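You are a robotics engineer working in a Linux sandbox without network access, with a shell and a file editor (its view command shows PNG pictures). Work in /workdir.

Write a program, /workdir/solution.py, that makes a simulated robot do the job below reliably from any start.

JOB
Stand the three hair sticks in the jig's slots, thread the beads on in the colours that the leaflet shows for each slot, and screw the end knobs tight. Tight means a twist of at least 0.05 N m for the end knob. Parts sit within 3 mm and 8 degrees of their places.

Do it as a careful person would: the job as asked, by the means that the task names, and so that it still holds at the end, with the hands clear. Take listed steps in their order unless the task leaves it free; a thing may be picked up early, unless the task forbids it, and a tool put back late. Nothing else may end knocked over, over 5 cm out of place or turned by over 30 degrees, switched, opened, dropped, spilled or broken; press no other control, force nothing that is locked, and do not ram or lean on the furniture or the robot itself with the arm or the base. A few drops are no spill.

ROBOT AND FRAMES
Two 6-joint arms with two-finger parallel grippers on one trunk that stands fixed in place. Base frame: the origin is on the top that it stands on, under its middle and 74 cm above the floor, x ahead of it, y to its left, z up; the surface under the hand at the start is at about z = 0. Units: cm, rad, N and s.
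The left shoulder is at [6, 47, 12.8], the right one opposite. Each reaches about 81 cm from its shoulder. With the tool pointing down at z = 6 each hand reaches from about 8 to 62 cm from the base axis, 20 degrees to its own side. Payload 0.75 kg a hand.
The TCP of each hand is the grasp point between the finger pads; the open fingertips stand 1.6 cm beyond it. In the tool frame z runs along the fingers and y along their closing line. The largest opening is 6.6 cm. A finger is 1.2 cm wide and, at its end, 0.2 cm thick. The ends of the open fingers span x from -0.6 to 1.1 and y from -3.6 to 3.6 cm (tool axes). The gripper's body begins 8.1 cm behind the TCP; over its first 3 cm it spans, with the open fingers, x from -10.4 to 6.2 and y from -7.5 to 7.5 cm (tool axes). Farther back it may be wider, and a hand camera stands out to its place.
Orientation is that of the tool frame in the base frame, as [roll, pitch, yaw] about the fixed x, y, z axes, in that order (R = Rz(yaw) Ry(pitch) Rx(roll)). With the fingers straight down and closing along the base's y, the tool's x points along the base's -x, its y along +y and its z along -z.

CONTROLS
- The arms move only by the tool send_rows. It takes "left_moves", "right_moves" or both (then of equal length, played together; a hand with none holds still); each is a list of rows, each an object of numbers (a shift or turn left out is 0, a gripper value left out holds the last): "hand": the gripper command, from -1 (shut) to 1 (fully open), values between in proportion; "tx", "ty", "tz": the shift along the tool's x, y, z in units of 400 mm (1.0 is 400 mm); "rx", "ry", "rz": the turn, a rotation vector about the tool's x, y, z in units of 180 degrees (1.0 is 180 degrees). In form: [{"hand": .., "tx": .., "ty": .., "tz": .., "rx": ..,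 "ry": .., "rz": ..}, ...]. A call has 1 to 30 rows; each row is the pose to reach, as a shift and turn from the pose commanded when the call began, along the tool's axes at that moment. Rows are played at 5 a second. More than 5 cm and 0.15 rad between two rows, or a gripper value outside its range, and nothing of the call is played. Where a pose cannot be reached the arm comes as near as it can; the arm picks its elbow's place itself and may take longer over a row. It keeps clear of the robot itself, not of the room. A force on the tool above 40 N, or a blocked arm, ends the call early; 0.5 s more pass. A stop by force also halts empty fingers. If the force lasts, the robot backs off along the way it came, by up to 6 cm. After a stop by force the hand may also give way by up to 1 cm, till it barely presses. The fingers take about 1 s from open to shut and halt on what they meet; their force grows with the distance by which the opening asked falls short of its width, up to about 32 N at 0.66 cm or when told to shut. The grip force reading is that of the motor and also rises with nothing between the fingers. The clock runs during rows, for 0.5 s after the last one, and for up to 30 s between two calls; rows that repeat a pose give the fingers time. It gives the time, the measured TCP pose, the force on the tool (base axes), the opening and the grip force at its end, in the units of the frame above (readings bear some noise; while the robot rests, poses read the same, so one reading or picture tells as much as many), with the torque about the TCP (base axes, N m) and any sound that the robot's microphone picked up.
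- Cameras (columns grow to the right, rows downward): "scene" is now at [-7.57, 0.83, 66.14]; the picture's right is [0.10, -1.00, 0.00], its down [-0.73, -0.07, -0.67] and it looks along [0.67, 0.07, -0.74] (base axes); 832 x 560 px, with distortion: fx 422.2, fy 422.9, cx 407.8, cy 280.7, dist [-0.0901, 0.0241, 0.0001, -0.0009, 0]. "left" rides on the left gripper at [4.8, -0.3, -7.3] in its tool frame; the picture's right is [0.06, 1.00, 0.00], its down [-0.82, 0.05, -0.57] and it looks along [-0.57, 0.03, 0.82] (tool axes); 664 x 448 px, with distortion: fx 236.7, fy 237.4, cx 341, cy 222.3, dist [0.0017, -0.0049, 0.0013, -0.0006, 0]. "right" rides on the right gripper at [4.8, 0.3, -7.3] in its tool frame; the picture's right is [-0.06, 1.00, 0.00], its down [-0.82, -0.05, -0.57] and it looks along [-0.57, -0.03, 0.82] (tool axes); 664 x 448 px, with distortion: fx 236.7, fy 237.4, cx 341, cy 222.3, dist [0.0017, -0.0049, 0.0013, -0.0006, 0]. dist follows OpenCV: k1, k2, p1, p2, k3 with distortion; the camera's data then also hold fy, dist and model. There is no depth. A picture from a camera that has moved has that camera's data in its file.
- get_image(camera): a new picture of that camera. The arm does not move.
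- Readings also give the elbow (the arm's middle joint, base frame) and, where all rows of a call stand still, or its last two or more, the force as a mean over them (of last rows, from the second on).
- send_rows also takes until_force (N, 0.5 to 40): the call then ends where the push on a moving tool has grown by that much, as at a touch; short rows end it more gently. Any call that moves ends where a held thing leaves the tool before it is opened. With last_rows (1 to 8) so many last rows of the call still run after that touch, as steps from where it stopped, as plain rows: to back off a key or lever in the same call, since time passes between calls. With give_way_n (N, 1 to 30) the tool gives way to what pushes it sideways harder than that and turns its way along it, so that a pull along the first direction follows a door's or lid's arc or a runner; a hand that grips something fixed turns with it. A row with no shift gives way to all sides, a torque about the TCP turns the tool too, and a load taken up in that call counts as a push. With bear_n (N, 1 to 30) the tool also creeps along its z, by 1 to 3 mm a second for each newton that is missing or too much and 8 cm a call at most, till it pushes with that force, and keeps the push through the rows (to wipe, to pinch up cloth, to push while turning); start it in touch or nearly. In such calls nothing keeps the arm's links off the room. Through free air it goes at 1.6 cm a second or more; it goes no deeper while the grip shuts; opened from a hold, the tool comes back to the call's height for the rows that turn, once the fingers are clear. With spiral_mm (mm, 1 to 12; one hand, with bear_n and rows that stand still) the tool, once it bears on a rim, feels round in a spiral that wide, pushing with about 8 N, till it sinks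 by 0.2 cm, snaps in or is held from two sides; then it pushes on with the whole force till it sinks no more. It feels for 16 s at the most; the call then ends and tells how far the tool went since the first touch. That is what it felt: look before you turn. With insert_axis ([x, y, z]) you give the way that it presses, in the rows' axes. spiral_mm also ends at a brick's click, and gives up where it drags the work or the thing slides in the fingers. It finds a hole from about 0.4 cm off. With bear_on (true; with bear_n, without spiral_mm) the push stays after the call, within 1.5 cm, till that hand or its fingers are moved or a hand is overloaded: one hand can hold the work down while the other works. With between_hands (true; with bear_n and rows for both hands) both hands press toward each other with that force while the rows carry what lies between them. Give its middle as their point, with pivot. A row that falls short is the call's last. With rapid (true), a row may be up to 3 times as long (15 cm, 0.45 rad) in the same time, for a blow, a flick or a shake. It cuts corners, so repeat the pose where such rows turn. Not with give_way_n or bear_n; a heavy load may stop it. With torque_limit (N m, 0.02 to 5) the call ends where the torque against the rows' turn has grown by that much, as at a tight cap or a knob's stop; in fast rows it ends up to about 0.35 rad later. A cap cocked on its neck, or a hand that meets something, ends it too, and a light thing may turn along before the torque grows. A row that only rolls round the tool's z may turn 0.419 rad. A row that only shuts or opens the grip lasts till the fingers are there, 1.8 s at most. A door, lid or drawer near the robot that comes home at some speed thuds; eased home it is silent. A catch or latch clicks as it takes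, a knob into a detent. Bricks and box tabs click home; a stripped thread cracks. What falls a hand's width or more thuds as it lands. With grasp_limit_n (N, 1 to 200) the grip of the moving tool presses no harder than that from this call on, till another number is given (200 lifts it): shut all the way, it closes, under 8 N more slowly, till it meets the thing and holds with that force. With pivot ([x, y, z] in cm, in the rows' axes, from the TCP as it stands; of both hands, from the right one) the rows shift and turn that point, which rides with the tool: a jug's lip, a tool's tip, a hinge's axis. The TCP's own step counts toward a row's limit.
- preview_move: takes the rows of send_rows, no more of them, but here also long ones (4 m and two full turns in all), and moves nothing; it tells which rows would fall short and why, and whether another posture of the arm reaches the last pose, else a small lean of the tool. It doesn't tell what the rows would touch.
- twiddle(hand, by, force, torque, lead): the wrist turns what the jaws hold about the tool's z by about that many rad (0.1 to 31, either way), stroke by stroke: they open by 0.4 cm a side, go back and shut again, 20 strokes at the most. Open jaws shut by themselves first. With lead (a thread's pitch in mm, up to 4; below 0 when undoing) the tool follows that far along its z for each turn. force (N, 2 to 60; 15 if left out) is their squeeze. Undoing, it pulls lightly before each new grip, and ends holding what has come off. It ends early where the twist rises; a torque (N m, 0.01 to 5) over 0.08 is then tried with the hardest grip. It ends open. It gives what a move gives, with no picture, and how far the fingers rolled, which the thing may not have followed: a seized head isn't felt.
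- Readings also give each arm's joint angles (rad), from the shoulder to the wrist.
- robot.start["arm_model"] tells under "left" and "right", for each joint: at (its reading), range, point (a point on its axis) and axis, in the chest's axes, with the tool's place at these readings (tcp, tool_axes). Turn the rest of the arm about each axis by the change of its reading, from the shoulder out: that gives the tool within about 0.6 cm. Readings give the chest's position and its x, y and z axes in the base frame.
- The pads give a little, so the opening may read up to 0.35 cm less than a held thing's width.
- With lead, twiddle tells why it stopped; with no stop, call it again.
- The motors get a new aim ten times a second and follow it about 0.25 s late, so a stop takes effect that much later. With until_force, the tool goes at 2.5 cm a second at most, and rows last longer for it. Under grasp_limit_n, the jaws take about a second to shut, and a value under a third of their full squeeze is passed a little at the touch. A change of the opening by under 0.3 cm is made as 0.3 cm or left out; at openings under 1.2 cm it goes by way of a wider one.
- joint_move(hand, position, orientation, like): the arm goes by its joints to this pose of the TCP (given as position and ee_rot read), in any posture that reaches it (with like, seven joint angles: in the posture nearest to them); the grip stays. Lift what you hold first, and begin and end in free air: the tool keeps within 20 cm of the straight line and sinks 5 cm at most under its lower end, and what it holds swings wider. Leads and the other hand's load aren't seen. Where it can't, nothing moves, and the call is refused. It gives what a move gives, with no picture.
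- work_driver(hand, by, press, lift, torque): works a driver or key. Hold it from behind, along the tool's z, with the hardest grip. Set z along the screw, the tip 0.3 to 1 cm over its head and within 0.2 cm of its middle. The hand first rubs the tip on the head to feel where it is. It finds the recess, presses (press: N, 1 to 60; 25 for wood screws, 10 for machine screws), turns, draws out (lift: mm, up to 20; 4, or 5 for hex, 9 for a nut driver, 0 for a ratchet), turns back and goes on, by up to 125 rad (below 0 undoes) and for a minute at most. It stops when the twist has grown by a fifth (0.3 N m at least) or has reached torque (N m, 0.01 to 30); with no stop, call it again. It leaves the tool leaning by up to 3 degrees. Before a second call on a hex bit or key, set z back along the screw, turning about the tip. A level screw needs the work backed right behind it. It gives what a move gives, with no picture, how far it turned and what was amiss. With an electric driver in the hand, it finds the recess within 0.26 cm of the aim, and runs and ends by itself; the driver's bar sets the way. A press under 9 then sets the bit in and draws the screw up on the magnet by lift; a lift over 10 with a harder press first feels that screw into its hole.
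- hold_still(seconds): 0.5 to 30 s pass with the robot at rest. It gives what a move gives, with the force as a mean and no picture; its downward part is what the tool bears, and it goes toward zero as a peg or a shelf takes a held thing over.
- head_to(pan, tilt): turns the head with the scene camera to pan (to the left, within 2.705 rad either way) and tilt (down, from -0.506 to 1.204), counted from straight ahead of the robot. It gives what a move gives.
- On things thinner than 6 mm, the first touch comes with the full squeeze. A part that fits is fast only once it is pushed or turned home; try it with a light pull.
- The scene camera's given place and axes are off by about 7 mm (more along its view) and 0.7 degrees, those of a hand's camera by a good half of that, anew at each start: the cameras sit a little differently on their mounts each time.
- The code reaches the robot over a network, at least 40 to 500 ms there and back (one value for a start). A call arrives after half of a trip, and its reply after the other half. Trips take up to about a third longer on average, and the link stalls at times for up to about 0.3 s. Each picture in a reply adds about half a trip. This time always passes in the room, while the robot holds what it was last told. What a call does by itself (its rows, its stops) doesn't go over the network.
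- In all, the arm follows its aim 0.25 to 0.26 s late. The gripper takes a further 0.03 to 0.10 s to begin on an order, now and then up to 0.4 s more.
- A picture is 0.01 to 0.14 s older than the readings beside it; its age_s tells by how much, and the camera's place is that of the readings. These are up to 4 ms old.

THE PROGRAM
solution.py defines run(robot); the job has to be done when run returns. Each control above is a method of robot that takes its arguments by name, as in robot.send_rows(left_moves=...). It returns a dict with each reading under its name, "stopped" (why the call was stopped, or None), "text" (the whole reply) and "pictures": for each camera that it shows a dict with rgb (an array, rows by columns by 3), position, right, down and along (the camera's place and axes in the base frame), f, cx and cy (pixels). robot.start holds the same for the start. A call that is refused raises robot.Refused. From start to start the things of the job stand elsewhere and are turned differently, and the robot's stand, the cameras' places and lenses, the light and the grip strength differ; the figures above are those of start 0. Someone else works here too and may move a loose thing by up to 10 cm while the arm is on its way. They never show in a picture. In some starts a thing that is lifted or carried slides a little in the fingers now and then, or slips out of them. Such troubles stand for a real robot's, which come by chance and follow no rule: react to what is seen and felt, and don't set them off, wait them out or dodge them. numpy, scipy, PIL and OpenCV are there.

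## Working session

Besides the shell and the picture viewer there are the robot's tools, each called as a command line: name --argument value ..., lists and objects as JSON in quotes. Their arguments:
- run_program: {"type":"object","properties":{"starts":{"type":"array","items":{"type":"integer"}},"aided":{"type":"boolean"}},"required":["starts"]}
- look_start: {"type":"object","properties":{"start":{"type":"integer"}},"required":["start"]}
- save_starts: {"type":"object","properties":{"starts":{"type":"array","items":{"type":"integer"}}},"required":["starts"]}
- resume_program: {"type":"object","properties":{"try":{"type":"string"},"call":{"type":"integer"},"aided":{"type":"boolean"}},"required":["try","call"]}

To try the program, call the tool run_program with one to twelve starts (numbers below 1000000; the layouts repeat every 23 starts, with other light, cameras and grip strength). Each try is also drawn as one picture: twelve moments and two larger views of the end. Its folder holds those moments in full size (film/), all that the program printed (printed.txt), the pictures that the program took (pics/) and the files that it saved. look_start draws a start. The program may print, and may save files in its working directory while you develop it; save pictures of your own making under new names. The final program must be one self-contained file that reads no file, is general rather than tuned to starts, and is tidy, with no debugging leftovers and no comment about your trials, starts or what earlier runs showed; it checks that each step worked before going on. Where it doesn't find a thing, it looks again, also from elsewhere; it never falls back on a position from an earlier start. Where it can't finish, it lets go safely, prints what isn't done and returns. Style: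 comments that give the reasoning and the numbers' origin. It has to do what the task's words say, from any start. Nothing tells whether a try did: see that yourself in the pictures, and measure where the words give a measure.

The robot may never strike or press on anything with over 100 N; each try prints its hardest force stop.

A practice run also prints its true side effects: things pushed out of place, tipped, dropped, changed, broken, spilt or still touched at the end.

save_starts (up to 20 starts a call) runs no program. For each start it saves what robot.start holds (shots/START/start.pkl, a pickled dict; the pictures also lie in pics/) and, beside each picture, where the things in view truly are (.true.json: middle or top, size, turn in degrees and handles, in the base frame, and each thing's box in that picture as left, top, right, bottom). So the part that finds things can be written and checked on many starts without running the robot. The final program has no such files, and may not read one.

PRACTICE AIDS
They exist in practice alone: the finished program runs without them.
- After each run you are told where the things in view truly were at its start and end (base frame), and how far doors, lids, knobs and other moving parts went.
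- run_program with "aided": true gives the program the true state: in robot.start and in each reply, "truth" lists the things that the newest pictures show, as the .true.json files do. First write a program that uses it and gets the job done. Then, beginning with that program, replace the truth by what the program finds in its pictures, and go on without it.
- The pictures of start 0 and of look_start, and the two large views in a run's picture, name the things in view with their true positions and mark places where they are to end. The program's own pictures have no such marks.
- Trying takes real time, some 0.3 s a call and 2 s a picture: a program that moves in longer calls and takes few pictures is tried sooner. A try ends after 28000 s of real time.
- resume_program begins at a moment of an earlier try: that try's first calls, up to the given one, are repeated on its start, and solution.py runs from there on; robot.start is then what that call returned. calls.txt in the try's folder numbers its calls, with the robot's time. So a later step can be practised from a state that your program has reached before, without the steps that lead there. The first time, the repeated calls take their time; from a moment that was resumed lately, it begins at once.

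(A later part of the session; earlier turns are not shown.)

```bash
cd /workdir && cat src/s8_sticks.py
```

```text
# ---------------------------------------------------------------- standing the sticks

SEAT = 1.2              # the height of a slot's floor


def stick_points(spot, radius=0.3, top=16.4):
    return np.vstack([post_points(*spot[:2], radius, top), post_points(*spot[:2], 0.7, 11.2)[:18]])


def stick_line(stick):
    return apply(stick, np.linspace(0, STICK_LENGTH, 21)[:, None] * UP)


def find_collar(view, stick, reach):
    """Shifts a standing stick to the roundest brass spot near its collar. Gives a score to 0.5 too."""
    collar, cell = apply(stick, (0, 0, COLLAR)), 0.05
    box = around(collar, reach + 1.2)
    brass = brassiness(from_above(view, collar[2], box, cell)[0])
    score = blurred(brass, 0.4 / cell) - 0.7 * blurred(brass, 0.8 / cell)
    shifts = np.moveaxis(np.indices(score.shape), 0, -1) * cell + box[::2] - collar[:2]
    best = np.unravel_index((score * np.exp(-0.25 * (norm(shifts) / reach) ** 2)).argmax(), score.shape)
    return moved(stick, np.r_[shifts[best], 0]), score[best]


def find_point(views, mount, held):
    """Swings the held stick about its collar till the blade's outline lies on the edges.

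    The blade is a mirror and fades into any one background, but it stays put in all the views."""
    def evidence(pixels, normals):
        return np.mean([contrast(view, pixels, 0.8 * normals) for view in views], 0)

    view, frame = views[0], inverse(mount) @ held
    points, pixels, normals = solid_edges([BLADE], spacing=1.0, held=True)(view, frame)
    points, pixels, normals = select(points[:, 2] < 5, points, pixels, normals)
    lever, end = 1 - points[:, 2:] / COLLAR, points[:, 2] < 1.3
    along, across = (view.project(points + lever * way, frame) - pixels for way in 0.1 * held[:2, :3])
    shifts = np.array(list(itertools.product(np.arange(-0.7, 0.7, 0.02), np.arange(-0.2, 0.21, 0.02))))
    trials = pixels + 10 * (shifts[:, :1, None] * along + shifts[:, 1:, None] * across)
    # The long sides fit at any shift along the blade; the point is where they end.
    found, beyond = evidence(trials, normals), evidence(trials[:, end] + 4 * unit(along[0]), normals[end])
    score = found[:, ~end].mean(1) + (found[:, end] - beyond).mean(1)
    collar, point = apply(held, (0, 0, COLLAR)), held[:3, 3] + np.r_[shifts[score.argmax()], 0]
    note("point", shifts[score.argmax()], score.max())
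    return pose(swing(held[:3, 2], collar - point) @ held[:3, :3], point)


def blade_width(view, stick):
    """The direction across the blade that the head's picture shows, and the blade's width that way.

    The blade is the one narrow stripe near its expected place that hides the mat's blue."""
    across, gap = unit(np.cross(UP, (inverse(stick) @ view.camera[:, 3])[:3])), 0.025
    along, offsets, stripes = np.linspace(1.5, 7, 25)[:, None], np.arange(-3.2, 3.2, gap), []
    for slope in np.arange(-0.15, 0.15, 0.006):
        points = along[..., None] * UP + (offsets + slope * (along - 4.5))[..., None] * across
        blue = sample(view.image, view.project(apply(stick, points))) @ [-1, 0, 1]
        mat = 0.9 * np.percentile(blue, 80)
        hidden = np.float32(np.clip((mat - blue) / (mat + 10), 0, 1))
        stripes.append(cv2.morphologyEx(hidden, cv2.MORPH_TOPHAT, np.ones((1, int(1.25 / gap)))))
    score = ndimage.gaussian_filter1d(np.mean(stripes, 1) ** 3, 0.3 / gap, axis=1) * (np.abs(offsets) < 1.8)
    best, middle = np.unravel_index(score.argmax(), score.shape)
    return across, gap * np.median(stripes[best][:, np.abs(offsets - offsets[middle]) < 0.65].sum(1))


class Sticks:
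    """Takes the sticks from their rack, by the collar, and stands them in the slots."""

    def __init__(self, bench):
        self.bench, self.arm, self.room = bench, bench.left, bench.room
        self.rack, self.mouths, self.home = None, [], None          # home: the mouth of the present stick's hole
        self.held = None                    # the pose in the tool frame of the stick being carried

    def find(self, view):
        score, self.rack = find_rack(view, (12, 58, -5, 56))
        note("rack", score, self.rack[:2, 3], heading(self.rack[:, 0]))
        if score < 0.3:
            return False
        self.room.add_ledge("rack foot", self.rack, (8.2, 3.2, 1.0))
        self.room.add_ledge("rack", self.rack, (7.4, 1.4, RACK_TOP))
        self.mouths = list(apply(self.rack, [(x, 0, RACK_TOP) for x in (RACK_PITCH, 0, -RACK_PITCH)]))      # by slot
        for slot, mouth in enumerate(self.mouths):
            self.room.things["racked", slot] = stick_points(mouth)
        return True

    def sight(self, stick, reach):
        """The pose of a standing stick whose collar is within reach of where it is expected."""
        view = self.bench.look(self.arm)
        stick, brass = find_collar(view, stick, reach)
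        fit = Fit(solid_edges(BRASS_WORK, COLLAR_RIM), [(view, view.camera)], stick, [0.1, 0.1, 0.08, 0.04, 0.04, 0],
                  (12, 5, 3, 1.5), brass_inside, stick @ pose(position=(0, 0, COLLAR)))
        note("stick", fit.support, fit.count, brass, apply(fit.frame, (0, 0, COLLAR)), fit.frame[:3, 2])
        if fit.support < 0.2 or brass < 0.15:
            raise Trouble("no stick is where it should be")
        return fit.frame

    def hold(self, held):
        self.held = moved(held, [0, -apply(held, (0, 0, COLLAR))[1], 0])        # the fingers centre it
        self.bench.load = stick_line(self.held)

    def release(self):
        self.arm.grip(2.6)
        self.held, self.bench.load = None, ()

    def pick(self, slot):
        """Takes a slot's stick from its hole in the rack. Returns False if it is not there."""
        bench, arm = self.bench, self.arm
        row = heading(self.rack[:, 0])
        yaw = row - np.copysign(0.35, row)     # the fingers close across the row, the camera looks a little past it
        self.home = self.mouths[slot]
        stick = flat(*self.home[:2], 0, RACK_FLOOR)
        self.room.things["racked", slot] = stick_points(self.home)

        def above(height):
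            level = pointing_down((0, 0, 0), yaw)[:3, :3]
            tool = pose(swing(UP, stick[:3, 2]) @ level, apply(stick, (0, 0, COLLAR)))
            return tool @ pose(position=(-0.2, 0, -0.75 - height))

        bench.travel(arm, above(9), 2.8)
        try:
            stick = self.sight(stick, 1.5)
            arm.go(above(8), speed=1)
            arm.go(above(3), speed=1.5)
            stick = self.sight(stick, 0.6)
        except Trouble:
            del self.room.things["racked", slot]
            return False
        self.home[:2] = apply(stick, (0, 0, RACK_TOP - RACK_FLOOR))[:2]
        arm.go(above(1), speed=0.7)
        arm.reach(above(0), 0.2, 0.5)
        held = inverse(arm.tool()) @ stick
        arm.grip(0, grasp_limit_n=200)
        note("grip", arm.width, arm.squeeze)
        if not arm.holds(1.2):
            arm.grip(2.8)
            raise Trouble("the fingers missed the stick's collar")
        self.hold(held)
        del self.room.things["racked", slot]
        arm.go(moved(arm.tool(), 6.5 * UP), speed=1.5, free=False)
        return True

    def find_turn(self):
        """Rolls the stick before the head's camera; the blade's changing width tells how it is turned."""
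        bench, arm = self.bench, self.arm
        eye = bench.face_jig()
        middle = eye + 30 * unit(apply(bench.jig, (-10, -6, 0)) - eye)          # with the bare mat behind it
        bench.travel(arm, back(pointing_down(middle, heading(middle - arm.shoulder), 0.9), 6))
        seen = []
        for roll in arm.command[5] + np.radians(np.arange(-82.5, 83, 15)):
            arm.roll(roll, 0.3)
            seen.append(blade_width(bench.look(), arm.tool() @ self.held))
        across, widths = (np.array(x) for x in zip(*seen))
        yaws = np.radians(range(180))
        misfit = [np.std(np.ptp(across @ turn(yaw * UP) @ SECTION.T, axis=1) - widths) for yaw in yaws]
        note("turn", int(np.argmin(misfit)), min(misfit), widths)
        if min(misfit) > 0.1:               # the widths themselves scatter by 0.17 over half a turn
            raise Trouble("the blade was not made out")
        self.held = self.held @ flat(0, 0, yaws[np.argmin(misfit)])

    def fit_held(self, views):
        """Fits the brass work in the hand. Since last seen the stick may have slid and swung between the pads.

        At its true pose 0.7 to 0.9 of the outline lies on edges; the pin's sides alone give up to 0.65."""
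        def fit_from(start):
            return Fit(solid_edges(BRASS_WORK, COLLAR_RIM, 3, True), [(view, self.arm.mount) for view in views],
                       start, [0.2, 0.1, 0.25, 0.06, 0.05, 0], (28, 10, 4, 2, 1.5), brass_inside,
                       start @ pose(position=(0, 0, COLLAR)))

        collar, fits = pose(position=apply(self.held, (0, 0, COLLAR))), []
        for angle, slide in itertools.product((0, 0.2, -0.2, 0.4, -0.4, 0.6, -0.6), (0, -0.7, 0.6, -1.4)):
            fits.append(fit_from(collar @ nudge([0, 0, slide, 0, angle, 0]) @ inverse(collar) @ self.held))
            if fits[-1].support > 0.7:
                break
        fits.sort(key=lambda fit: -fit.support)
        if len(fits) > 1:                   # a fit is held back towards a start that was far off
            fits += [fit_from(fit.frame) for fit in fits[:3]]
        fit = max(fits, key=lambda fit: fit.support)
        note("held", len(fits), fit.support, apply(fit.frame, (0, 0, COLLAR)), fit.frame[:3, 3])
        if fit.support < 0.45:
            raise Trouble("the stick was not made out in the hand")
        return fit.frame

    def has_shifted(self):
        """The brass work tells the collar's place to 0.1, but the point's only to 0.4."""
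        ends = [(0, 0, COLLAR), (0, 0, 0)]
        shifts = norm(apply(self.fit_held([self.bench.look(self.arm)]), ends) - apply(self.held, ends))
        note("shifted", shifts)
        return shifts[0] > 0.25 or shifts[1] > 0.9

    def measure(self):
        """The dark blade's point shows only against a light ground, so it is carried across the jig."""
        bench, arm, views = self.bench, self.arm, []
        for x in np.linspace(-9, 4, 6):
            bench.travel(arm, pointing_down(apply(bench.jig, (x, 7, 19.5))))
            views.append(bench.look(arm))
        self.held = find_point(views, arm.mount, self.fit_held(views))
        bench.load = stick_line(self.held)

    def insert(self, slot):
        """Lowers the blade into a slot, which takes it from 0.15 cm off. Returns whether it is in.

        The soft arm lags its command when the point lands beside the slot, unless the stick gives way instead."""
        bench, arm = self.bench, self.arm
        mouth = bench.jig @ flat(0, SLOTS[slot], 0, BLOCK[2])
        if (mouth @ inverse(self.held))[:3, 1] @ bench.jig[:3, 1] < 0:
            self.held = self.held @ flat(0, 0, np.pi)

        def at(height, aside=0.0):
            return mouth @ pose(position=(aside, 0, height)) @ inverse(self.held)

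        bench.travel(arm, at(2.5))
        arm.go(at(1.5), speed=0.5)
        mouth = inverse(bench.drift(bench.look(arm))) @ mouth
        for aside in (0, 0.12, -0.12, 0.25, -0.25):
            arm.go(at(0.9, aside), speed=0.5)
            if aside and self.has_shifted():
                break
            arm.reach(at(0.3, aside), (0.05, 0.05, 0.15), 0.4)
            for height in (-0.35, -0.7):
                arm.go(at(height, aside), speed=0.5, free=False)
            note("  peck", aside, arm.miss(at(-0.7, aside)))
            if arm.miss(at(-0.7, aside))[2] > -0.5:
                for height in (-1.2, -2, -3, -3.7, -4.3):
                    arm.go(at(height, aside), speed=0.5, free=False)
                    if arm.miss(at(height, aside))[2] < -1.5:
                        break
                point = (inverse(mouth) @ arm.tool() @ self.fit_held([bench.look(arm)]))[:3, 3]
                note("  depth", arm.miss(at(height, aside)), point)
                if point[2] < -2 and norm(point[:2]) < 0.8:
                    return True
                break
        arm.go(moved(arm.tool(), (at(2.5)[2, 3] - arm.tool()[2, 3]) * UP), speed=1, free=False)
        return False

    def is_standing(self, slot):
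        bench, stick = self.bench, self.bench.jig @ flat(0, SLOTS[slot], 0, SEAT)
        self.room.things["stood", slot] = stick_points(stick[:3, 3])
        bench.travel(self.arm, pointing_down(apply(stick, (0, 0, STICK_LENGTH + 3.5)), heading(stick[:, 0])), 2.6)
        view = bench.look(self.arm)
        tip, score = find_tip(view, stick, PLAY)
        brass = find_collar(view, leant(stick, tip), 0.3)[1]
        note("standing", score, brass)
        if score < 0.2 or brass < 0.2:
            del self.room.things["stood", slot]
        return ("stood", slot) in self.room.things

    def stand(self, slot):
        """With the stick in the hand."""
        self.find_turn()
        self.measure()
        if not self.insert(slot):
            raise Trouble("the blade did not go into the slot")
        self.release()
        self.arm.go(moved(self.arm.tool(), 8.5 * UP), speed=2)
```

```bash
cd /workdir && cat src/s8b_fallen.py src/s9z_run.py
```

```text
# ---------------------------------------------------------------- a stick that has fallen

def find_lying(view, tall_things, area):
    """Looks for a thin line of a stick's length with a brass collar and pin, as if it lay on the table.

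    The blade is dark or glares, so it counts by differing from the ground on both its sides.
    Gives a score to 1, the collar's place and the direction from there to the blade's point."""
    top, seen = open_table(view, tall_things, 0.5, area)
    root, yellow = blurred(np.sqrt(top + 8), 0.5), np.float32(-tones(top)[..., 1])
    yellower = cv2.morphologyEx(yellow, cv2.MORPH_TOPHAT, np.ones((11, 11)))
    brass = np.float32(np.clip(np.minimum(yellower, yellow) / 0.35, 0, 1))
    collar, pin = blurred(brass * seen, 1.5), blurred(cv2.dilate(brass, np.ones((3, 3))), 1)
    best = 0, None, None
    for yaw in np.radians(range(0, 180, 2)):
        along, across = turn(yaw * UP).T[:2] / CELL
        ridge = np.minimum(*(norm(root - shifted(root, side * across)) for side in (-0.7, 0.7)))
        ridge = blurred(ridge ** 2 / (ridge ** 2 + 1.5) * seen, 0.7)
        for way in (along, -along):
            line = [shifted(ridge, k * way) for k in (-4.5, -3, 8.4, 1.3, 3, 4.5, 6, 7.2)]
            beyond = (shifted(ridge, -7.5 * way) + shifted(ridge, 12 * way)) / 2
            colours = 1 + sum(shifted(pin, -k * way) - shifted(brass, (k + 0.5) * way) / 2 for k in (2, 4))
            score = collar * (np.mean(line, 0) + np.min(line[3:], 0)) / 2 * (1 - beyond) * colours / 3
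            if score.max() > best[0]:
                i, j = np.unravel_index(score.argmax(), score.shape)
                best = score.max(), np.array([area[0] + i * CELL, area[2] + j * CELL, 0.5]), unit(way)
    return best


def triangulate(eyes, collars, ways):
    """The collar is where the two rays to it meet; the stick lies in both planes through it and an eye."""
    rays = unit(collars - eyes)
    across = np.eye(3) - rays[:, :, None] * rays[:, None]
    collar = np.linalg.solve(across.sum(0), np.einsum("nij,nj->i", across, eyes))
    way = unit(np.cross(*np.cross(rays, ways)))
    way *= np.sign(way @ ways[0])
    if collar[2] < 1.2:                     # within the rays' error of the table: it lies flat
        collar, way = collars.mean(0) + 0.08 * UP, ways.mean(0)
    return pose(swing(UP, -way), collar) @ pose(position=(0, 0, -COLLAR))


def find_hole(view, mouth):
    """The rack's hole, a dark disc 1 cm wide, within 1 cm of where it is expected."""
    spots = mouth + level_shifts(1, 0.04)
    inner, outer = (np.log(sample(view.image, view.project(spots[:, None] + ring(radius, 0, 12)))[..., 0] + 10)
                    for radius in (0.4, 0.62))
    score = np.tanh(np.maximum(outer - inner, 0) / 0.6).mean(1)
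    note("hole", score.max(), spots[score.argmax()] - mouth)
    return spots[score.argmax()] if score.max() > 0.5 else mouth        # a straight edge scores under a half


class Rescue:
    """Takes up a stick that has fallen and stands it in the rack again, whose round holes take it any way round."""

    def __init__(self, sticks):
        self.sticks, self.bench, self.arm, self.room = sticks, sticks.bench, sticks.arm, sticks.room

    def locate(self):
        """Searches for the stick, then looks at it from either side, as it may lie across something."""
        bench, arm = self.bench, self.arm
        self.room.things.pop("fallen", None)
        tall = self.room.fixtures(*self.room.ledges)
        for view in filter(None, bench.searches()):
            score, collar, way = find_lying(view, tall, WORK_AREA)
            note("lying", score, collar, way)
            sightings = []
            for side in (-4, 4, 0) if score > 0.38 else ():
                outward = heading(collar - arm.shoulder)
                view = bench.look_at(arm, collar + 2 * way + side * np.cross(UP, way), 26,
                                     outward + wrap(heading(way) + np.pi / 2 - outward, np.pi) + np.pi * (side == 0))
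                score, *found = find_lying(view, tall, around(collar, 17)) if view else (0,)
                note("  near", score, *found)
                if score > 0.35 and found[1] @ way > 0.7 and norm(found[0] - collar) < 8:
                    sightings.append((view.camera[:3, 3], *found))
                if len(sightings) == 2:
                    stick = triangulate(*map(np.array, zip(*sightings)))
                    self.room.things["fallen"] = stick_line(stick)
                    return stick
        raise Lost("the fallen stick was not found")

    @staticmethod
    def grasp(stick, along, flip, tilt):
        """The height of a stick that leans on something is known to 0.8 only, so the fingers go that much deeper."""
        middle = apply(stick, (0, 0, along))
        return fingertip_grasp(middle, np.clip(middle[2], 0.7, 1.5), heading(stick[:, 2]) + flip, tilt)

    def gap(self, tools, without=()):
        path = [self.arm.solve(tool) for tool in tools]
        return -1 if any(q is None for q in path) else self.room.clearance(self.arm, path, 2.6, (), without)

    def turn_over(self, held):
        """The hole's frame, turned to where the slanting hand has the most room; None if there is none.

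        Only with the collar between the fingers and the pin on its side does the camera show the hole."""
        def room_at(frame):
            high, low = (moved(frame, height * UP) @ inverse(held) for height in (6, -3))
            return self.gap([high, low, back(low, 5)])

        if held[0, 2] < -0.2 or norm(apply(held, (0, 0, COLLAR))[:2]) > 1.2:
            return None
        frame = max((pose(turn(yaw * UP), self.sticks.home) for yaw in np.radians(range(0, 360, 15))), key=room_at)
        return frame if room_at(frame) > 1 else None

    def plan(self, stick, final):
        """A grasp that is clear. A final one slants towards the point far enough to stand the stick up."""
        if final:
            ways = [(COLLAR, np.pi, tilt) for tilt in (0.58, 0.45, 0.3)]
        else:
            ways = itertools.product((COLLAR, 11.8, 13.5, 7.5, 6), (0, np.pi), TILTS)
        for way in ways:
            tool = self.grasp(stick, *way)
            if self.gap([back(tool, distance) for distance in (0, 3, 6)], ["fallen"]) > 0.25:
                if not final or self.turn_over(inverse(tool) @ stick) is not None:
                    return way
        return None

    def take(self, stick):
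        bench, arm, sticks = self.bench, self.arm, self.sticks
        way = self.plan(stick, True) or self.plan(stick, False)
        if way is None:
            raise Trouble("the fallen stick is out of reach")
        bench.travel(arm, back(self.grasp(stick, *way), 6), 2.6)
        arm.go(back(self.grasp(stick, *way), 3), speed=1.2)
        stick = sticks.sight(stick, 0.8)
        tool = self.grasp(stick, *way)
        arm.reach(back(tool, 1.1), 0.2)
        arm.reach(tool, (0.2, 0.2, 0.13), 0.4)
        held = inverse(arm.tool()) @ stick
        arm.grip(0, grasp_limit_n=200)
        note("fallen grip", way, arm.width, arm.squeeze)
        if not arm.holds():
            arm.grip(2.6)
            arm.go(back(tool, 6), speed=1.5)
            raise Trouble("the fingers missed the fallen stick")
        del self.room.things["fallen"]
        sticks.hold(held)
        arm.follow(self.room.lift(arm, arm.q, 22), speed=2, free=False)

    def lay_down(self):
        """Lays the stick on free ground, turned so that a final grasp fits."""
        bench, arm, held = self.bench, self.arm, self.sticks.held
        tilt = np.clip(wrap(np.arctan2(-held[2, 2], held[0, 2]), np.pi), min(TILTS), max(TILTS))
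        for spot, yaw in itertools.product(bench.free_spots(arm, 2.5), np.radians(range(0, 360, 30))):
            tool = pointing_down(np.r_[spot, 0], yaw, tilt)
            lowest = min(apply(tool @ held, np.vstack([BLADE, *BRASS_WORK]))[:, 2].min(),
                         apply(tool, finger_corners(0, 1)[:2])[:, 2].min())
            tool = moved(tool, (0.1 - lowest) * UP)
            if (self.room.floor_gap(stick_line(tool @ held)) > 1.8 and self.gap([tool, back(tool, 5)]) > 0.5
                    and self.plan(tool @ held, True)):
                bench.travel(arm, moved(tool, 5 * UP))
                arm.go(moved(tool, 1.2 * UP), speed=1.2)
                arm.reach(tool, 0.2, 0.4)
                self.sticks.release()
                self.room.things["fallen"] = stick_line(tool @ held)
                arm.go(back(tool, 5), speed=1.5)
                return
        raise Trouble("there is no room to lay the stick down")

    def put_back(self, frame):
        """Turns the hand till the stick hangs upright, and lowers the point into the hole that the camera shows.

        The hole takes the point from 0.4 cm off. A miss turns the stick in the fingers, so it is sighted anew."""
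        bench, arm, sticks = self.bench, self.arm, self.sticks

        def at(height):
            return moved(frame, height * UP) @ inverse(sticks.held)

        for aside in np.vstack([np.zeros(3), ring(0.4, 0, 6)]):
            bench.travel(arm, at(6))
            view = bench.look(arm)
            sticks.hold(sticks.fit_held([view]))
            frame[:3, 3] = find_hole(view, sticks.home) + aside
            arm.go(at(1.8), speed=1)
            arm.reach(at(0.7), 0.15)
            for height in (-0.5, -1, -1.6, -2.3, -3):
                arm.go(at(height), speed=0.5, free=False)
                note("  hole", aside[:2], height, arm.tool()[:3, 3] - at(height)[:3, 3])
                if arm.tool()[2, 3] - at(height)[2, 3] > 0.3 - 0.07 * height:
                    break
            else:
                point = (inverse(frame) @ arm.tool() @ sticks.fit_held([bench.look(arm)]))[:3, 3]
                note("  point", point)
                if norm(point[:2]) < 0.7 and point[2] < -2:
                    sticks.release()
                    arm.go(back(arm.tool(), 5), speed=1.5)
                    return
            arm.go(moved(arm.tool(), (at(3)[2, 3] - arm.tool()[2, 3]) * UP), speed=1, free=False)
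        raise Trouble("the stick did not go into the rack")

    def to_rack(self):
        """From the table or from the hand. An awkward grasp only serves to lay the stick down better."""
        for _ in range(3):
            if self.sticks.held is None:
                self.take(self.locate())
            frame = self.turn_over(self.sticks.held)
            try:
                if frame is not None and self.arm.holds(1.2):
                    return self.put_back(frame)
            except Trouble:
                if not self.arm.holds():
                    raise
            self.lay_down()
        raise Trouble("the fallen stick could not be taken well")


# ---------------------------------------------------------------- the job

class Job:
    def __init__(self, robot):
        self.robot, self.bench = robot, Bench(robot)
        self.sticks, self.stock = Sticks(self.bench), Stock(self.bench)
        self.rescue, self.picker, self.pins = Rescue(self.sticks), Picker(self.bench, self.stock), None
        # The leaflet's order: all sticks, then the beads layer by layer, then the knobs.
        self.to_do = ([("find the kit and read the leaflet", self.survey, ())]
                      + [(f"stand a stick in slot {slot + 1}", self.stand, (slot,)) for slot in (2, 1, 0)]
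                      + [(f"thread bead {layer + 1} in slot {slot + 1}", self.thread, (slot, layer))
                         for layer in range(LAYERS) for slot in range(3)]
                      + [(f"screw the knob tight in slot {slot + 1}", self.screw, (slot,)) for slot in range(3)]
                      + [("set the sticks upright in their slots", self.straighten, ())])

    def survey(self, attempt):
        bench = self.bench
        scene = bench.prepare(attempt)
        if not self.sticks.find(scene):
            raise Trouble("the rack was not found")
        self.stock.update([scene] + bench.calibrate(bench.left))
        note("stock", [(part.kind, part.score, part.place[:2].round()) for part in self.stock.parts])
        self.pins = Pins(bench, self.picker, read_leaflet(bench))

    def stand(self, attempt, slot):
        """A stick that has left the fingers is in its slot, or back in its hole, or has fallen.

        One that has failed twice in the same grasp goes back to the rack, to be taken afresh."""
        sticks = self.sticks
        if sticks.held is None and attempt and sticks.is_standing(slot):
            return
        ready = sticks.pick(slot) if sticks.held is None else sticks.held[2, 2] < -0.9 and attempt % 2
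        if not ready:
            self.rescue.to_rack()
            if not sticks.pick(slot):
                raise Trouble("the stick did not stay in the rack")
        elif attempt:
            sticks.measure()                # it may have slid in the fingers
        sticks.stand(slot)
        if not sticks.is_standing(slot):
            raise Trouble("the stick does not stand in its slot")

    def supply(self, attempt, kind):
        """A part that has failed twice is set down and taken afresh."""
        for arm in self.bench.arms:
            if self.picker.held and arm.holds() and (attempt % 2 == 0 or arm is self.bench.right
                                                     or self.picker.held.frame[2, 2] > -0.93):
                self.picker.put_down(arm)
        if attempt:
            self.stock.upset.add(kind)
        if not self.picker.held:
            self.picker.fetch(kind)

    def thread(self, attempt, slot, layer):
        if attempt and not self.picker.held and self.pins.is_on(slot, layer):
            return
        self.supply(attempt, self.pins.kinds[slot][layer])
        self.pins.thread(slot, layer)
        if not self.pins.is_on(slot, layer):
            raise Trouble("the bead is not on the stick")

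    def screw(self, attempt, slot):
        if not (attempt and not self.picker.held and self.pins.is_on(slot, LAYERS)):
            self.supply(attempt, "knob")
            self.pins.start_knob(slot)
        self.pins.tighten(slot)
        self.draw_back()

    def straighten(self, attempt):
        """Leaning in its slot a stick would put its knob up to 0.5 off its place; 0.3 is allowed.

        One that stands balanced may tip again later, so rounds go on till one finds nothing to do."""
        yaw = 0.2 * attempt                 # glare on a knob changes with the side it is seen from
        for allowed in (0.13, 0.21, 0.23, 0.25, 0.27):
            if not any([self.pins.straighten(slot, yaw, allowed) for slot in range(3)]):
                return
        raise Trouble("a stick keeps leaning")

    def draw_back(self):
        """Straight up is clear everywhere, also with a bead on its pin or a stick in its slot."""
        bench = self.bench
        if not any(arm.holds() for arm in bench.arms):
            self.picker.held = self.sticks.held = None
            bench.load = ()
        for arm in bench.arms:
            height = arm.tool()[2, 3]
            if height < 21.5:
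                arm.follow(bench.room.lift(arm, arm.q, 22 if height > 9 else height + 5), speed=1.5, free=False)

    def work(self):
        """A step that fails is tried again from a safe height, and takes up from how things then are."""
        while self.to_do:
            what, step, arguments = self.to_do[0]
            note("==", what, self.bench.left.reply["time_s"], checkpoint(self))
            for attempt in range(9):
                try:
                    if attempt:
                        self.draw_back()
                    step(attempt, *arguments)
                    break
                except Lost:
                    raise
                except (*MISHAPS, self.robot.Refused) as trouble:
                    print(f"While trying to {what}: {trouble}.")
                    note("TROUBLE", trouble, "" if isinstance(trouble, Trouble) else traceback.format_exc())
            else:
                raise Trouble(f"could not {what}")
            self.to_do.pop(0)

    def finish(self):
        """Whatever is still in a hand goes back to the rack or the table."""
        self.draw_back()
        if self.sticks.held is not None:
            self.rescue.to_rack()
        for arm in self.bench.arms:
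            if self.picker.held and arm.holds():
                self.picker.put_down(arm)
        for arm in self.bench.arms:
            self.bench.park(arm)


def run(robot):
    job = Job(robot)
    for stage in (job.work, job.finish):
        try:
            stage()
        except (*MISHAPS, robot.Refused) as trouble:
            print(f"Gave up: {trouble}.")
    print("Not done: " + "; ".join(what for what, _, _ in job.to_do) if job.to_do else "The job is done.")
```

```bash
cd /workdir && cat src/s6_room.py src/s7_job.py
```

```text
# ---------------------------------------------------------------- keeping clear of things

def box_points(frame, half, gap=0.8):
    """Points on the top and the sides of a box that stands on the table (half depth, half length, top)."""
    lows = np.multiply(half, [-1, -1, 0])
    axes = [np.linspace(low, high, int((high - low) / gap) + 2) for low, high in zip(lows, half)]
    grid = np.stack(np.meshgrid(*axes), -1).reshape(-1, 3)
    return apply(frame, grid[(np.abs(grid) > np.subtract(half, 1e-6)).any(1)])


def post_points(x, y, radius, top):
    count = max(6, int(8 * radius))
    return np.vstack([ring(radius, z, count) for z in np.linspace(top, 0.3, int(top / 0.7) + 2)]) + [x, y, 0]


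def hand_boxes(opening, load):
    """The hand and the points of its load as boxes (x0, x1, y0, y1, z0, z1); its body is padded by 0.6 cm."""
    body = np.array([(-3.3, 3.3, -7.5, 7.5, -11.3, -8.1),       # the fingers' rail
                     (3.0, 6.4, -1.4, 1.4, -9.2, -6.6),         # the camera
                     (-10.6, -3.0, -2.3, 2.3, -14.5, -8.8),     # the box opposite
                     (-3.0, 3.0, -3.0, 3.0, -23.0, -11.3)]) + np.tile([-0.6, 0.6], 3)
    boxes = list(body) + [np.repeat(point, 2) + np.tile([-0.9, 0.9], 3) for point in load]
    for front, back in zip((1.6, 0.8, 0, -1.2, -2.6, -4), (0.8, 0, -1.2, -2.6, -4, -8.1)):
        rise = FINGERTIP - back
        x = max(-0.2 - 0.37 * rise, -3.2), 3.1 if back < -4 else 0.8 + 0.2 * rise
        outer = opening / 2 + min(0.2 + 0.43 * rise, 2.7)
        boxes += [(*x, opening / 2, outer, back, front), (*x, -outer, -opening / 2, back, front)]
    return np.array(boxes)


def segment_distance(points, a, b):
    share = np.clip((points - a) @ (b - a) / ((b - a) @ (b - a)), 0, 1)
    return norm(points - a - share[:, None] * (b - a))


class Room:
    """What stands on the table, as named point clouds, and ways round it."""

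    def __init__(self, arms):
        self.things, self.ledges = {}, {}
        # The head's post and each arm's foot and turret (x, y, radius, top); only the hands can meet these.
        # A foot counts as large as the space that the robot keeps its hands out of, which preview_move tells.
        self.posts = np.array([(0, 0, 5.5, 30)] + [(*arm.shoulder[:2], *size) for arm in arms
                                                   for size in ((10.7, 9), (7.6, 17))])
        self.robot = np.vstack([post_points(*post) for post in self.posts])

    def add_ledge(self, name, frame, half):
        """A box on whose top a fallen part can come to rest."""
        self.things[name], self.ledges[name] = box_points(frame, half), (frame, half)

    def ground(self, point):
        return max([half[2] for frame, half in self.ledges.values()
                    if np.all(np.abs(apply(inverse(frame), point))[:2] < half[:2])], default=0.0)

    def under(self, part):
        """A part and the ledges that are no higher than its own, which the fingers may come down to."""
        return [part] + [name for name, (_, half) in self.ledges.items() if half[2] <= part.ground]

    def fixtures(self, *without):
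        return [cloud for name, cloud in self.things.items() if not isinstance(name, Part) and name not in without]

    def on_robot(self, point):
        return np.any(norm(self.posts[:, :2] - point[:2]) < self.posts[:, 2])

    def floor_gap(self, points):
        """How far the points are, seen from above, from anything that stands on the table."""
        feet = np.vstack([self.robot, *self.things.values()])
        return norm(feet[feet[:, 2] < 6, None, :2] - np.reshape(points, (-1, 3))[:, :2]).min()

    def clearance(self, arm, path, opening, load=(), without=()):
        """The least gap along the path, up to 5 cm. The fingertips may come down to the table.

        The links count as rods of their thickness; the upper arm's root stays over the robot's own foot."""
        things = np.vstack([cloud for name, cloud in self.things.items() if name not in without] + [[(0, 0, 999)]])
        points, tall = np.vstack([things, self.robot + arm.shift]), things[things[:, 2] > 4]
        boxes, least = hand_boxes(opening, load), 5.0
        middles, halves = (boxes[:, 1::2] + boxes[:, ::2]) / 2, (boxes[:, 1::2] - boxes[:, ::2]) / 2
        for q in path:
            _, joints, tool = arm.chain(q + arm.zero)
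            tool, (elbow, wrist) = moved(tool, arm.shift), joints[[2, 4]] + arm.shift
            local = apply(inverse(tool), points)
            local = local[(np.abs(local[:, 0] + 2) < 14) & (np.abs(local[:, 1]) < 13) & (local[:, 2] < 17)]
            if len(local):
                least = min(least, norm(np.maximum(np.abs(local[:, None] - middles) - halves, 0)).min())
            lowest = apply(tool, middles)[:, 2] - halves @ np.abs(tool[2, :3])
            least = min(least, lowest[:4].min(), lowest[-6:].min(),
                        segment_distance(tall, elbow, wrist).min() - 4,
                        segment_distance(tall, wrist + 12 * unit(elbow - wrist), wrist).min() - 6,
                        segment_distance(tall, (arm.shoulder + elbow) / 2, elbow).min() - 4.5)
        return least

    @staticmethod
    def lift(arm, q, height):
        """The way up from q to a height, drawing in towards the shoulder where the reach ends."""
        path, tool = [q], arm.tool(q)
        while tool[2, 3] < height - 0.01:
            inwards = unit((arm.shoulder - tool[:3, 3]) * [1, 1, 0])
            for pull in (0, 0.5, 1, 2, -1):
                step = moved(tool, min(1.5, height - tool[2, 3]) * (UP + pull * inwards))
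                q = arm.solve(step, path[-1])
                if q is not None:
                    break
            else:
                break
            path.append(q)
            tool = step
        return path

    def way_out(self, arm, opening, load, without):
        """The short step, sideways and upwards, that gives a hemmed-in hand the most room."""
        steps = [arm.straight(moved(arm.tool(), shift)) for shift in ring(2.5, 1, 12)]
        return max(filter(None, steps), default=[arm.q],
                   key=lambda path: sum(self.clearance(arm, [q], opening, load, without) for q in path))

    def route(self, arm, goal, opening, load=(), without=(), margin=1.5):
        """Up, across and down to the readings goal, no higher than needed. None if there is no way."""
        def gap(path):
            return self.clearance(arm, path, opening, load, without)

        # Near its ends the way cannot have more room than they have.
        best, (up_margin, down_margin) = (0.4, None), np.clip([gap([arm.q]) - 0.2, gap([goal]) - 0.2], 0.05, margin)
        for height in (0, 9, 14, 20, 24, 28, 33):
            up, down = self.lift(arm, arm.q, height), self.lift(arm, goal, height)[::-1]
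            count = int(np.abs((down[0] - up[-1]) * [50, 50, 35, 15, 15, 8]).max() / 1.5) + 2
            across = np.linspace(up[-1], down[0], count)
            if min(arm.tool(q)[2, 3] for q in across[::3]) < min(5, arm.tool()[2, 3], arm.tool(goal)[2, 3]) - 0.5:
                continue
            spare = min(gap(up) / up_margin, gap(across) / margin, gap(down) / down_margin)
            if spare > best[0]:
                best = spare, up + list(across) + down
            if spare >= 1:
                break
        return best[1]


# ---------------------------------------------------------------- the robot at the table

CLEAR_ROW = 95          # the middle row of the part of a hand's picture that the fingers leave free
# Views of the jig from which an arm learns its joint zeros: x and y by the jig, distance, yaw, lean.
JIG_VIEWS = {"left": [(0, 0, 31, 0, 0), (0, 6, 27, -0.9, 0), (-1, 15, 28, 0, 0), (-1, 2, 25, -0.3, 0.35),
                      (0, -13, 27, 0, 0), (0, -3, 25, 0.8, 0), (-1, 0, 20, 0, 0)],
             "right": [(0, 0, 36, 1.1, 0.3), (0, 0, 32, 0.3, 0.3), (0, -2, 30, 1.7, 0.3), (0, 0, 42, 0.7, 0),
                       (0, -3, 26, 1.1, 0.5), (0, 0, 34, -0.2, 0.4)]}
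HEAD_AIMS = ((0.33, 0.95), (0.1, 0.9), (0.55, 0.9), (-0.3, 0.95))       # pan and tilt; the first shows the whole mat
# Tilts of the hand for taking something off the table, by size: a far thing needs the hand to lean
# outwards, a near one inwards. Beyond these the camera or the box opposite it comes down on the table.
TILTS = (0, 0.15, -0.15, 0.3, -0.3, 0.45, -0.45, 0.58, -0.58)


def note(*words):
    print(*words)


def back(tool, distance):
    return tool @ pose(position=(0, 0, -distance))


def fingertip_grasp(middle, height, yaw, tilt):
    """The tool pose with a thing's middle between the fingertips, and these 0.2 off the ground, height below."""
    x = 0.3 + 0.25 * tilt
    corner = max((0.79 - x) * np.sin(tilt), (-0.19 - x) * np.sin(tilt))
    depth = (height - 0.2 + 0.1 * abs(tilt) - corner) / np.cos(tilt)
    return pointing_down(middle, yaw, tilt) @ pose(position=(-x, 0, depth - FINGERTIP))


class Bench:
    """Looking, moving about, and learning where the large things are."""

    def __init__(self, robot):
        self.robot = robot
        self.left, self.right = self.arms = Arm(robot, "left"), Arm(robot, "right")
        self.room = Room(self.arms)
        self.gains = {"scene": 1, "left": 1, "right": 1}
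        self.jig = self.leaflet = None
        self.calibrated, self.parked = set(), set()
        self.load = ()                      # points of what is carried, in the tool frame

    def picture(self, camera):
        return self.robot.get_image(camera=camera)["pictures"][camera]

    def look(self, arm=None):
        """A view by a hand's camera, or by the head's."""
        name = arm.side if arm else "scene"
        view = View(self.picture(name))
        view.image *= self.gains[name]
        if arm:
            view.q, view.camera = arm.q, arm.tool() @ arm.mount
            mask_fingers(view, arm.mount, arm.width)
        return view

    def travel(self, arm, goal, opening=None, without=(), margin=1.5):
        """Goes to a tool pose by a way that is clear of everything known; the other arm waits aside."""
        for other in self.arms:
            if other is not arm:
                self.park(other)
        self.parked.discard(arm)
        self.drive(arm, goal, opening, without, margin)

    def drive(self, arm, goal, opening=None, without=(), margin=1.5):
        q, hand = arm.solve(goal), (max(arm.width, opening or 0), self.load, without)
        if not arm.in_step and self.room.clearance(arm, [arm.q], *hand) > 2:
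            arm.get_in_step()
        path = None if q is None else self.room.route(arm, q, *hand, margin)
        if path is None and self.room.clearance(arm, [arm.q], *hand) < 0.3:
            arm.follow(self.room.way_out(arm, *hand), speed=1.2, free=False)
            note("way out", arm.tool()[:3, 3], self.room.clearance(arm, [arm.q], *hand))
            path = None if q is None else self.room.route(arm, q, *hand, margin)
        if path is None:
            raise Trouble(f"no clear way for the {arm.side} hand to {goal[:3, 3].round(1)}")
        arm.follow(path, opening=opening)

    def park(self, arm):
        """High beside its shoulder an arm hides nothing from the head."""
        if arm not in self.parked:
            offset = (14, 4, 30) if arm is self.left else (18, 12, 28)
            self.drive(arm, pointing_down(arm.shoulder * [1, 1, 0] + offset))
            self.parked.add(arm)

    def vantage(self, arm, target, distance, yaw=0.0, lean=0.0, margin=3.0):
        """A tool pose that shows target above the fingers, leaning over to it if it is far."""
        eye = arm.mount[:3, 3]
        sight = eye + distance * arm.mount[:3, :3] @ unit([0, (CLEAR_ROW - 224) / 237, 1])
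        axis = unit(np.cross(np.subtract(target, arm.shoulder), UP))
        for angle in np.r_[np.arange(lean, 0.9, 0.07), np.arange(lean, -0.6, -0.07)]:
            rotation = turn(axis * angle) @ pointing_down((0, 0, 0), yaw)[:3, :3]
            tool = pose(rotation, target - rotation @ sight)
            q = arm.solve(tool)
            if q is not None and q[2] > LEAST_ELBOW + 0.15 and self.room.clearance(arm, [q], FULL_OPENING) > margin:
                return tool
        return None

    def look_at(self, arm, target, distance, yaw=0.0, lean=0.0, margin=3.0):
        tool = self.vantage(arm, target, distance, yaw, lean, margin)
        if tool is None:
            return None
        self.travel(arm, tool, FULL_OPENING, margin=margin)
        return self.look(arm)

    def overview(self, pan, tilt):
        for arm in self.arms:
            self.park(arm)
        self.robot.head_to(pan=pan, tilt=tilt)
        return self.look()

    def searches(self):
        """Ever wider looks: by the head, then by the left hand from above, from three sides in turn."""
        for yaw in (0, -1.6, 1.6):
            for pan, tilt in (HEAD_AIMS[0], (0.8, 1.15), (-0.4, 1.15)):
                yield self.overview(pan, tilt)
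            for x, y in ((3, 0), (8, 20), (6, -20), (-12, -8), (-12, 14), (-12, -28), (0, 32), (-22, -5)):
                yield self.look_at(self.left, apply(self.jig, (x, y, 0)), 26, yaw)

    def free_spots(self, arm, room):
        """Spots with so much room round them and well in the left hand's reach, the nearest first.

        Brass shows better on the mat, which begins 16 cm before the jig, than on the bare wood."""
        spots = apply(self.jig, [(x, y, 0) for x in range(-22, 10, 2) for y in range(-24, 22, 2)])
        for spot in spots[np.argsort(norm(spots - arm.tool()[:3, 3]) + 10 * (spots[:, 0] < self.jig[0, 3] - 15))]:
            if 32 < norm((spot - self.left.shoulder)[:2]) < 51 and spot[0] > 14 and self.room.floor_gap(spot) > room:
                yield spot[:2]

    def face_jig(self):
        """Turns the head to the jig. Returns where its camera then is."""
        self.robot.head_to(pan=heading(self.jig[:3, 3]) - 0.15, tilt=0.95)
        return self.look().camera[:3, 3]

    def prepare(self, attempt):
        """Clears the head's view and finds the jig and the leaflets in it. Returns that view."""
        for arm in self.arms:
            found = fit_mount(arm, View(self.picture(arm.side)))
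            arm.get_in_step()
            arm.follow(self.room.lift(arm, arm.q, 28))
            self.park(arm)
            if not found:                   # from here the fingers have another background
                fit_mount(arm, View(self.picture(arm.side)))
        for pan, tilt in np.roll(HEAD_AIMS, -attempt, 0).tolist():
            self.gains["scene"] = 1
            view = self.overview(pan, tilt)
            score, jig = find_jig(view, (12, 58, -25, 45), np.radians(range(-60, 61, 3)))
            fit = Fit(jig_edges, [(view, view.camera)], jig, [0.3, 0.3, 0, 0, 0, 0.03], (4, 2, 1.5))
            if score > 0.4 and fit.support > 0.6:
                break
        else:
            raise Trouble("the jig was not found")
        self.set_jig(fit.frame)
        self.gains["scene"] = white_balance(view, self.jig)
        view.image *= self.gains["scene"]
        # Each kit's leaflet stands behind it; the next kit is to the right, and nothing of it is 10 cm high.
        self.leaflet, other = (find_leaflet(view, self.jig @ flat(16, y, 0)).frame for y in (0, -55))
        grid = np.meshgrid(np.linspace(-0.5, 0.5, 28) * SHEET[0], np.linspace(0, 1, 20) * SHEET[1])
        card = on_sheet(*grid).reshape(-1, 3)
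        self.room.things.update({"leaflet": apply(self.leaflet, card), "other leaflet": apply(other, card),
                                 "other kit": box_points(other @ flat(-19, -2, 0), (17, 19, 10), 2)})
        return view

    def set_jig(self, frame):
        self.jig = flat(*frame[:2, 3], heading(frame[:, 0]))
        self.room.add_ledge("plate", self.jig, PLATE)
        self.room.add_ledge("block", self.jig, BLOCK)

    def calibrate(self, arm):
        """Views the jig from several postures. Returns the views, which also show the table round it.

        Till the first sighting the hand may be some cm from where it is read, so it keeps farther off."""
        calibration, views, self.gains[arm.side] = Calibration(arm, self.jig), [], 1
        for x, y, distance, yaw, lean in JIG_VIEWS[arm.side]:
            for margin in (3.0,) if calibration.sightings else (4.9, 3.5):
                view = self.look_at(arm, apply(self.jig, (x, y, 2)), distance, yaw, lean, margin)
                if view:
                    views.append(view)
                    calibration.add(view)
                    break
        note("calibrated", len(views), len(calibration.sightings), np.degrees(arm.zero), calibration.values[6:9])
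        if len(calibration.sightings) < 3:
            raise Trouble(f"the {arm.side} camera did not find the jig")
        for view in views:
            view.camera = arm.tool(view.q) @ arm.mount
        self.gains[arm.side] = np.median([white_balance(view, self.jig) for view in views], 0)
        for view in views:
            view.image *= self.gains[arm.side]
        self.calibrated.add(arm)
        return views

    def drift(self, view):
        """The small correction that takes the left arm's idea of the base frame to the jig's."""
        tcp = pose(position=(view.camera @ inverse(self.left.mount))[:3, 3])
        fit = Fit(jig_edges, [(view, view.camera)], self.jig, [0.2] * 3 + [0.005] * 3, (6, 3, 1.5, 1.5), pivot=tcp)
        note("drift", fit.support, fit.count, six_of(inverse(tcp) @ self.jig @ inverse(fit.frame) @ tcp) * [10, 10, 10, 57, 57, 57])
        if fit.support < 0.6 or fit.count < 60:
            raise Trouble("the jig is not where it was")
        return self.jig @ inverse(fit.frame)
```

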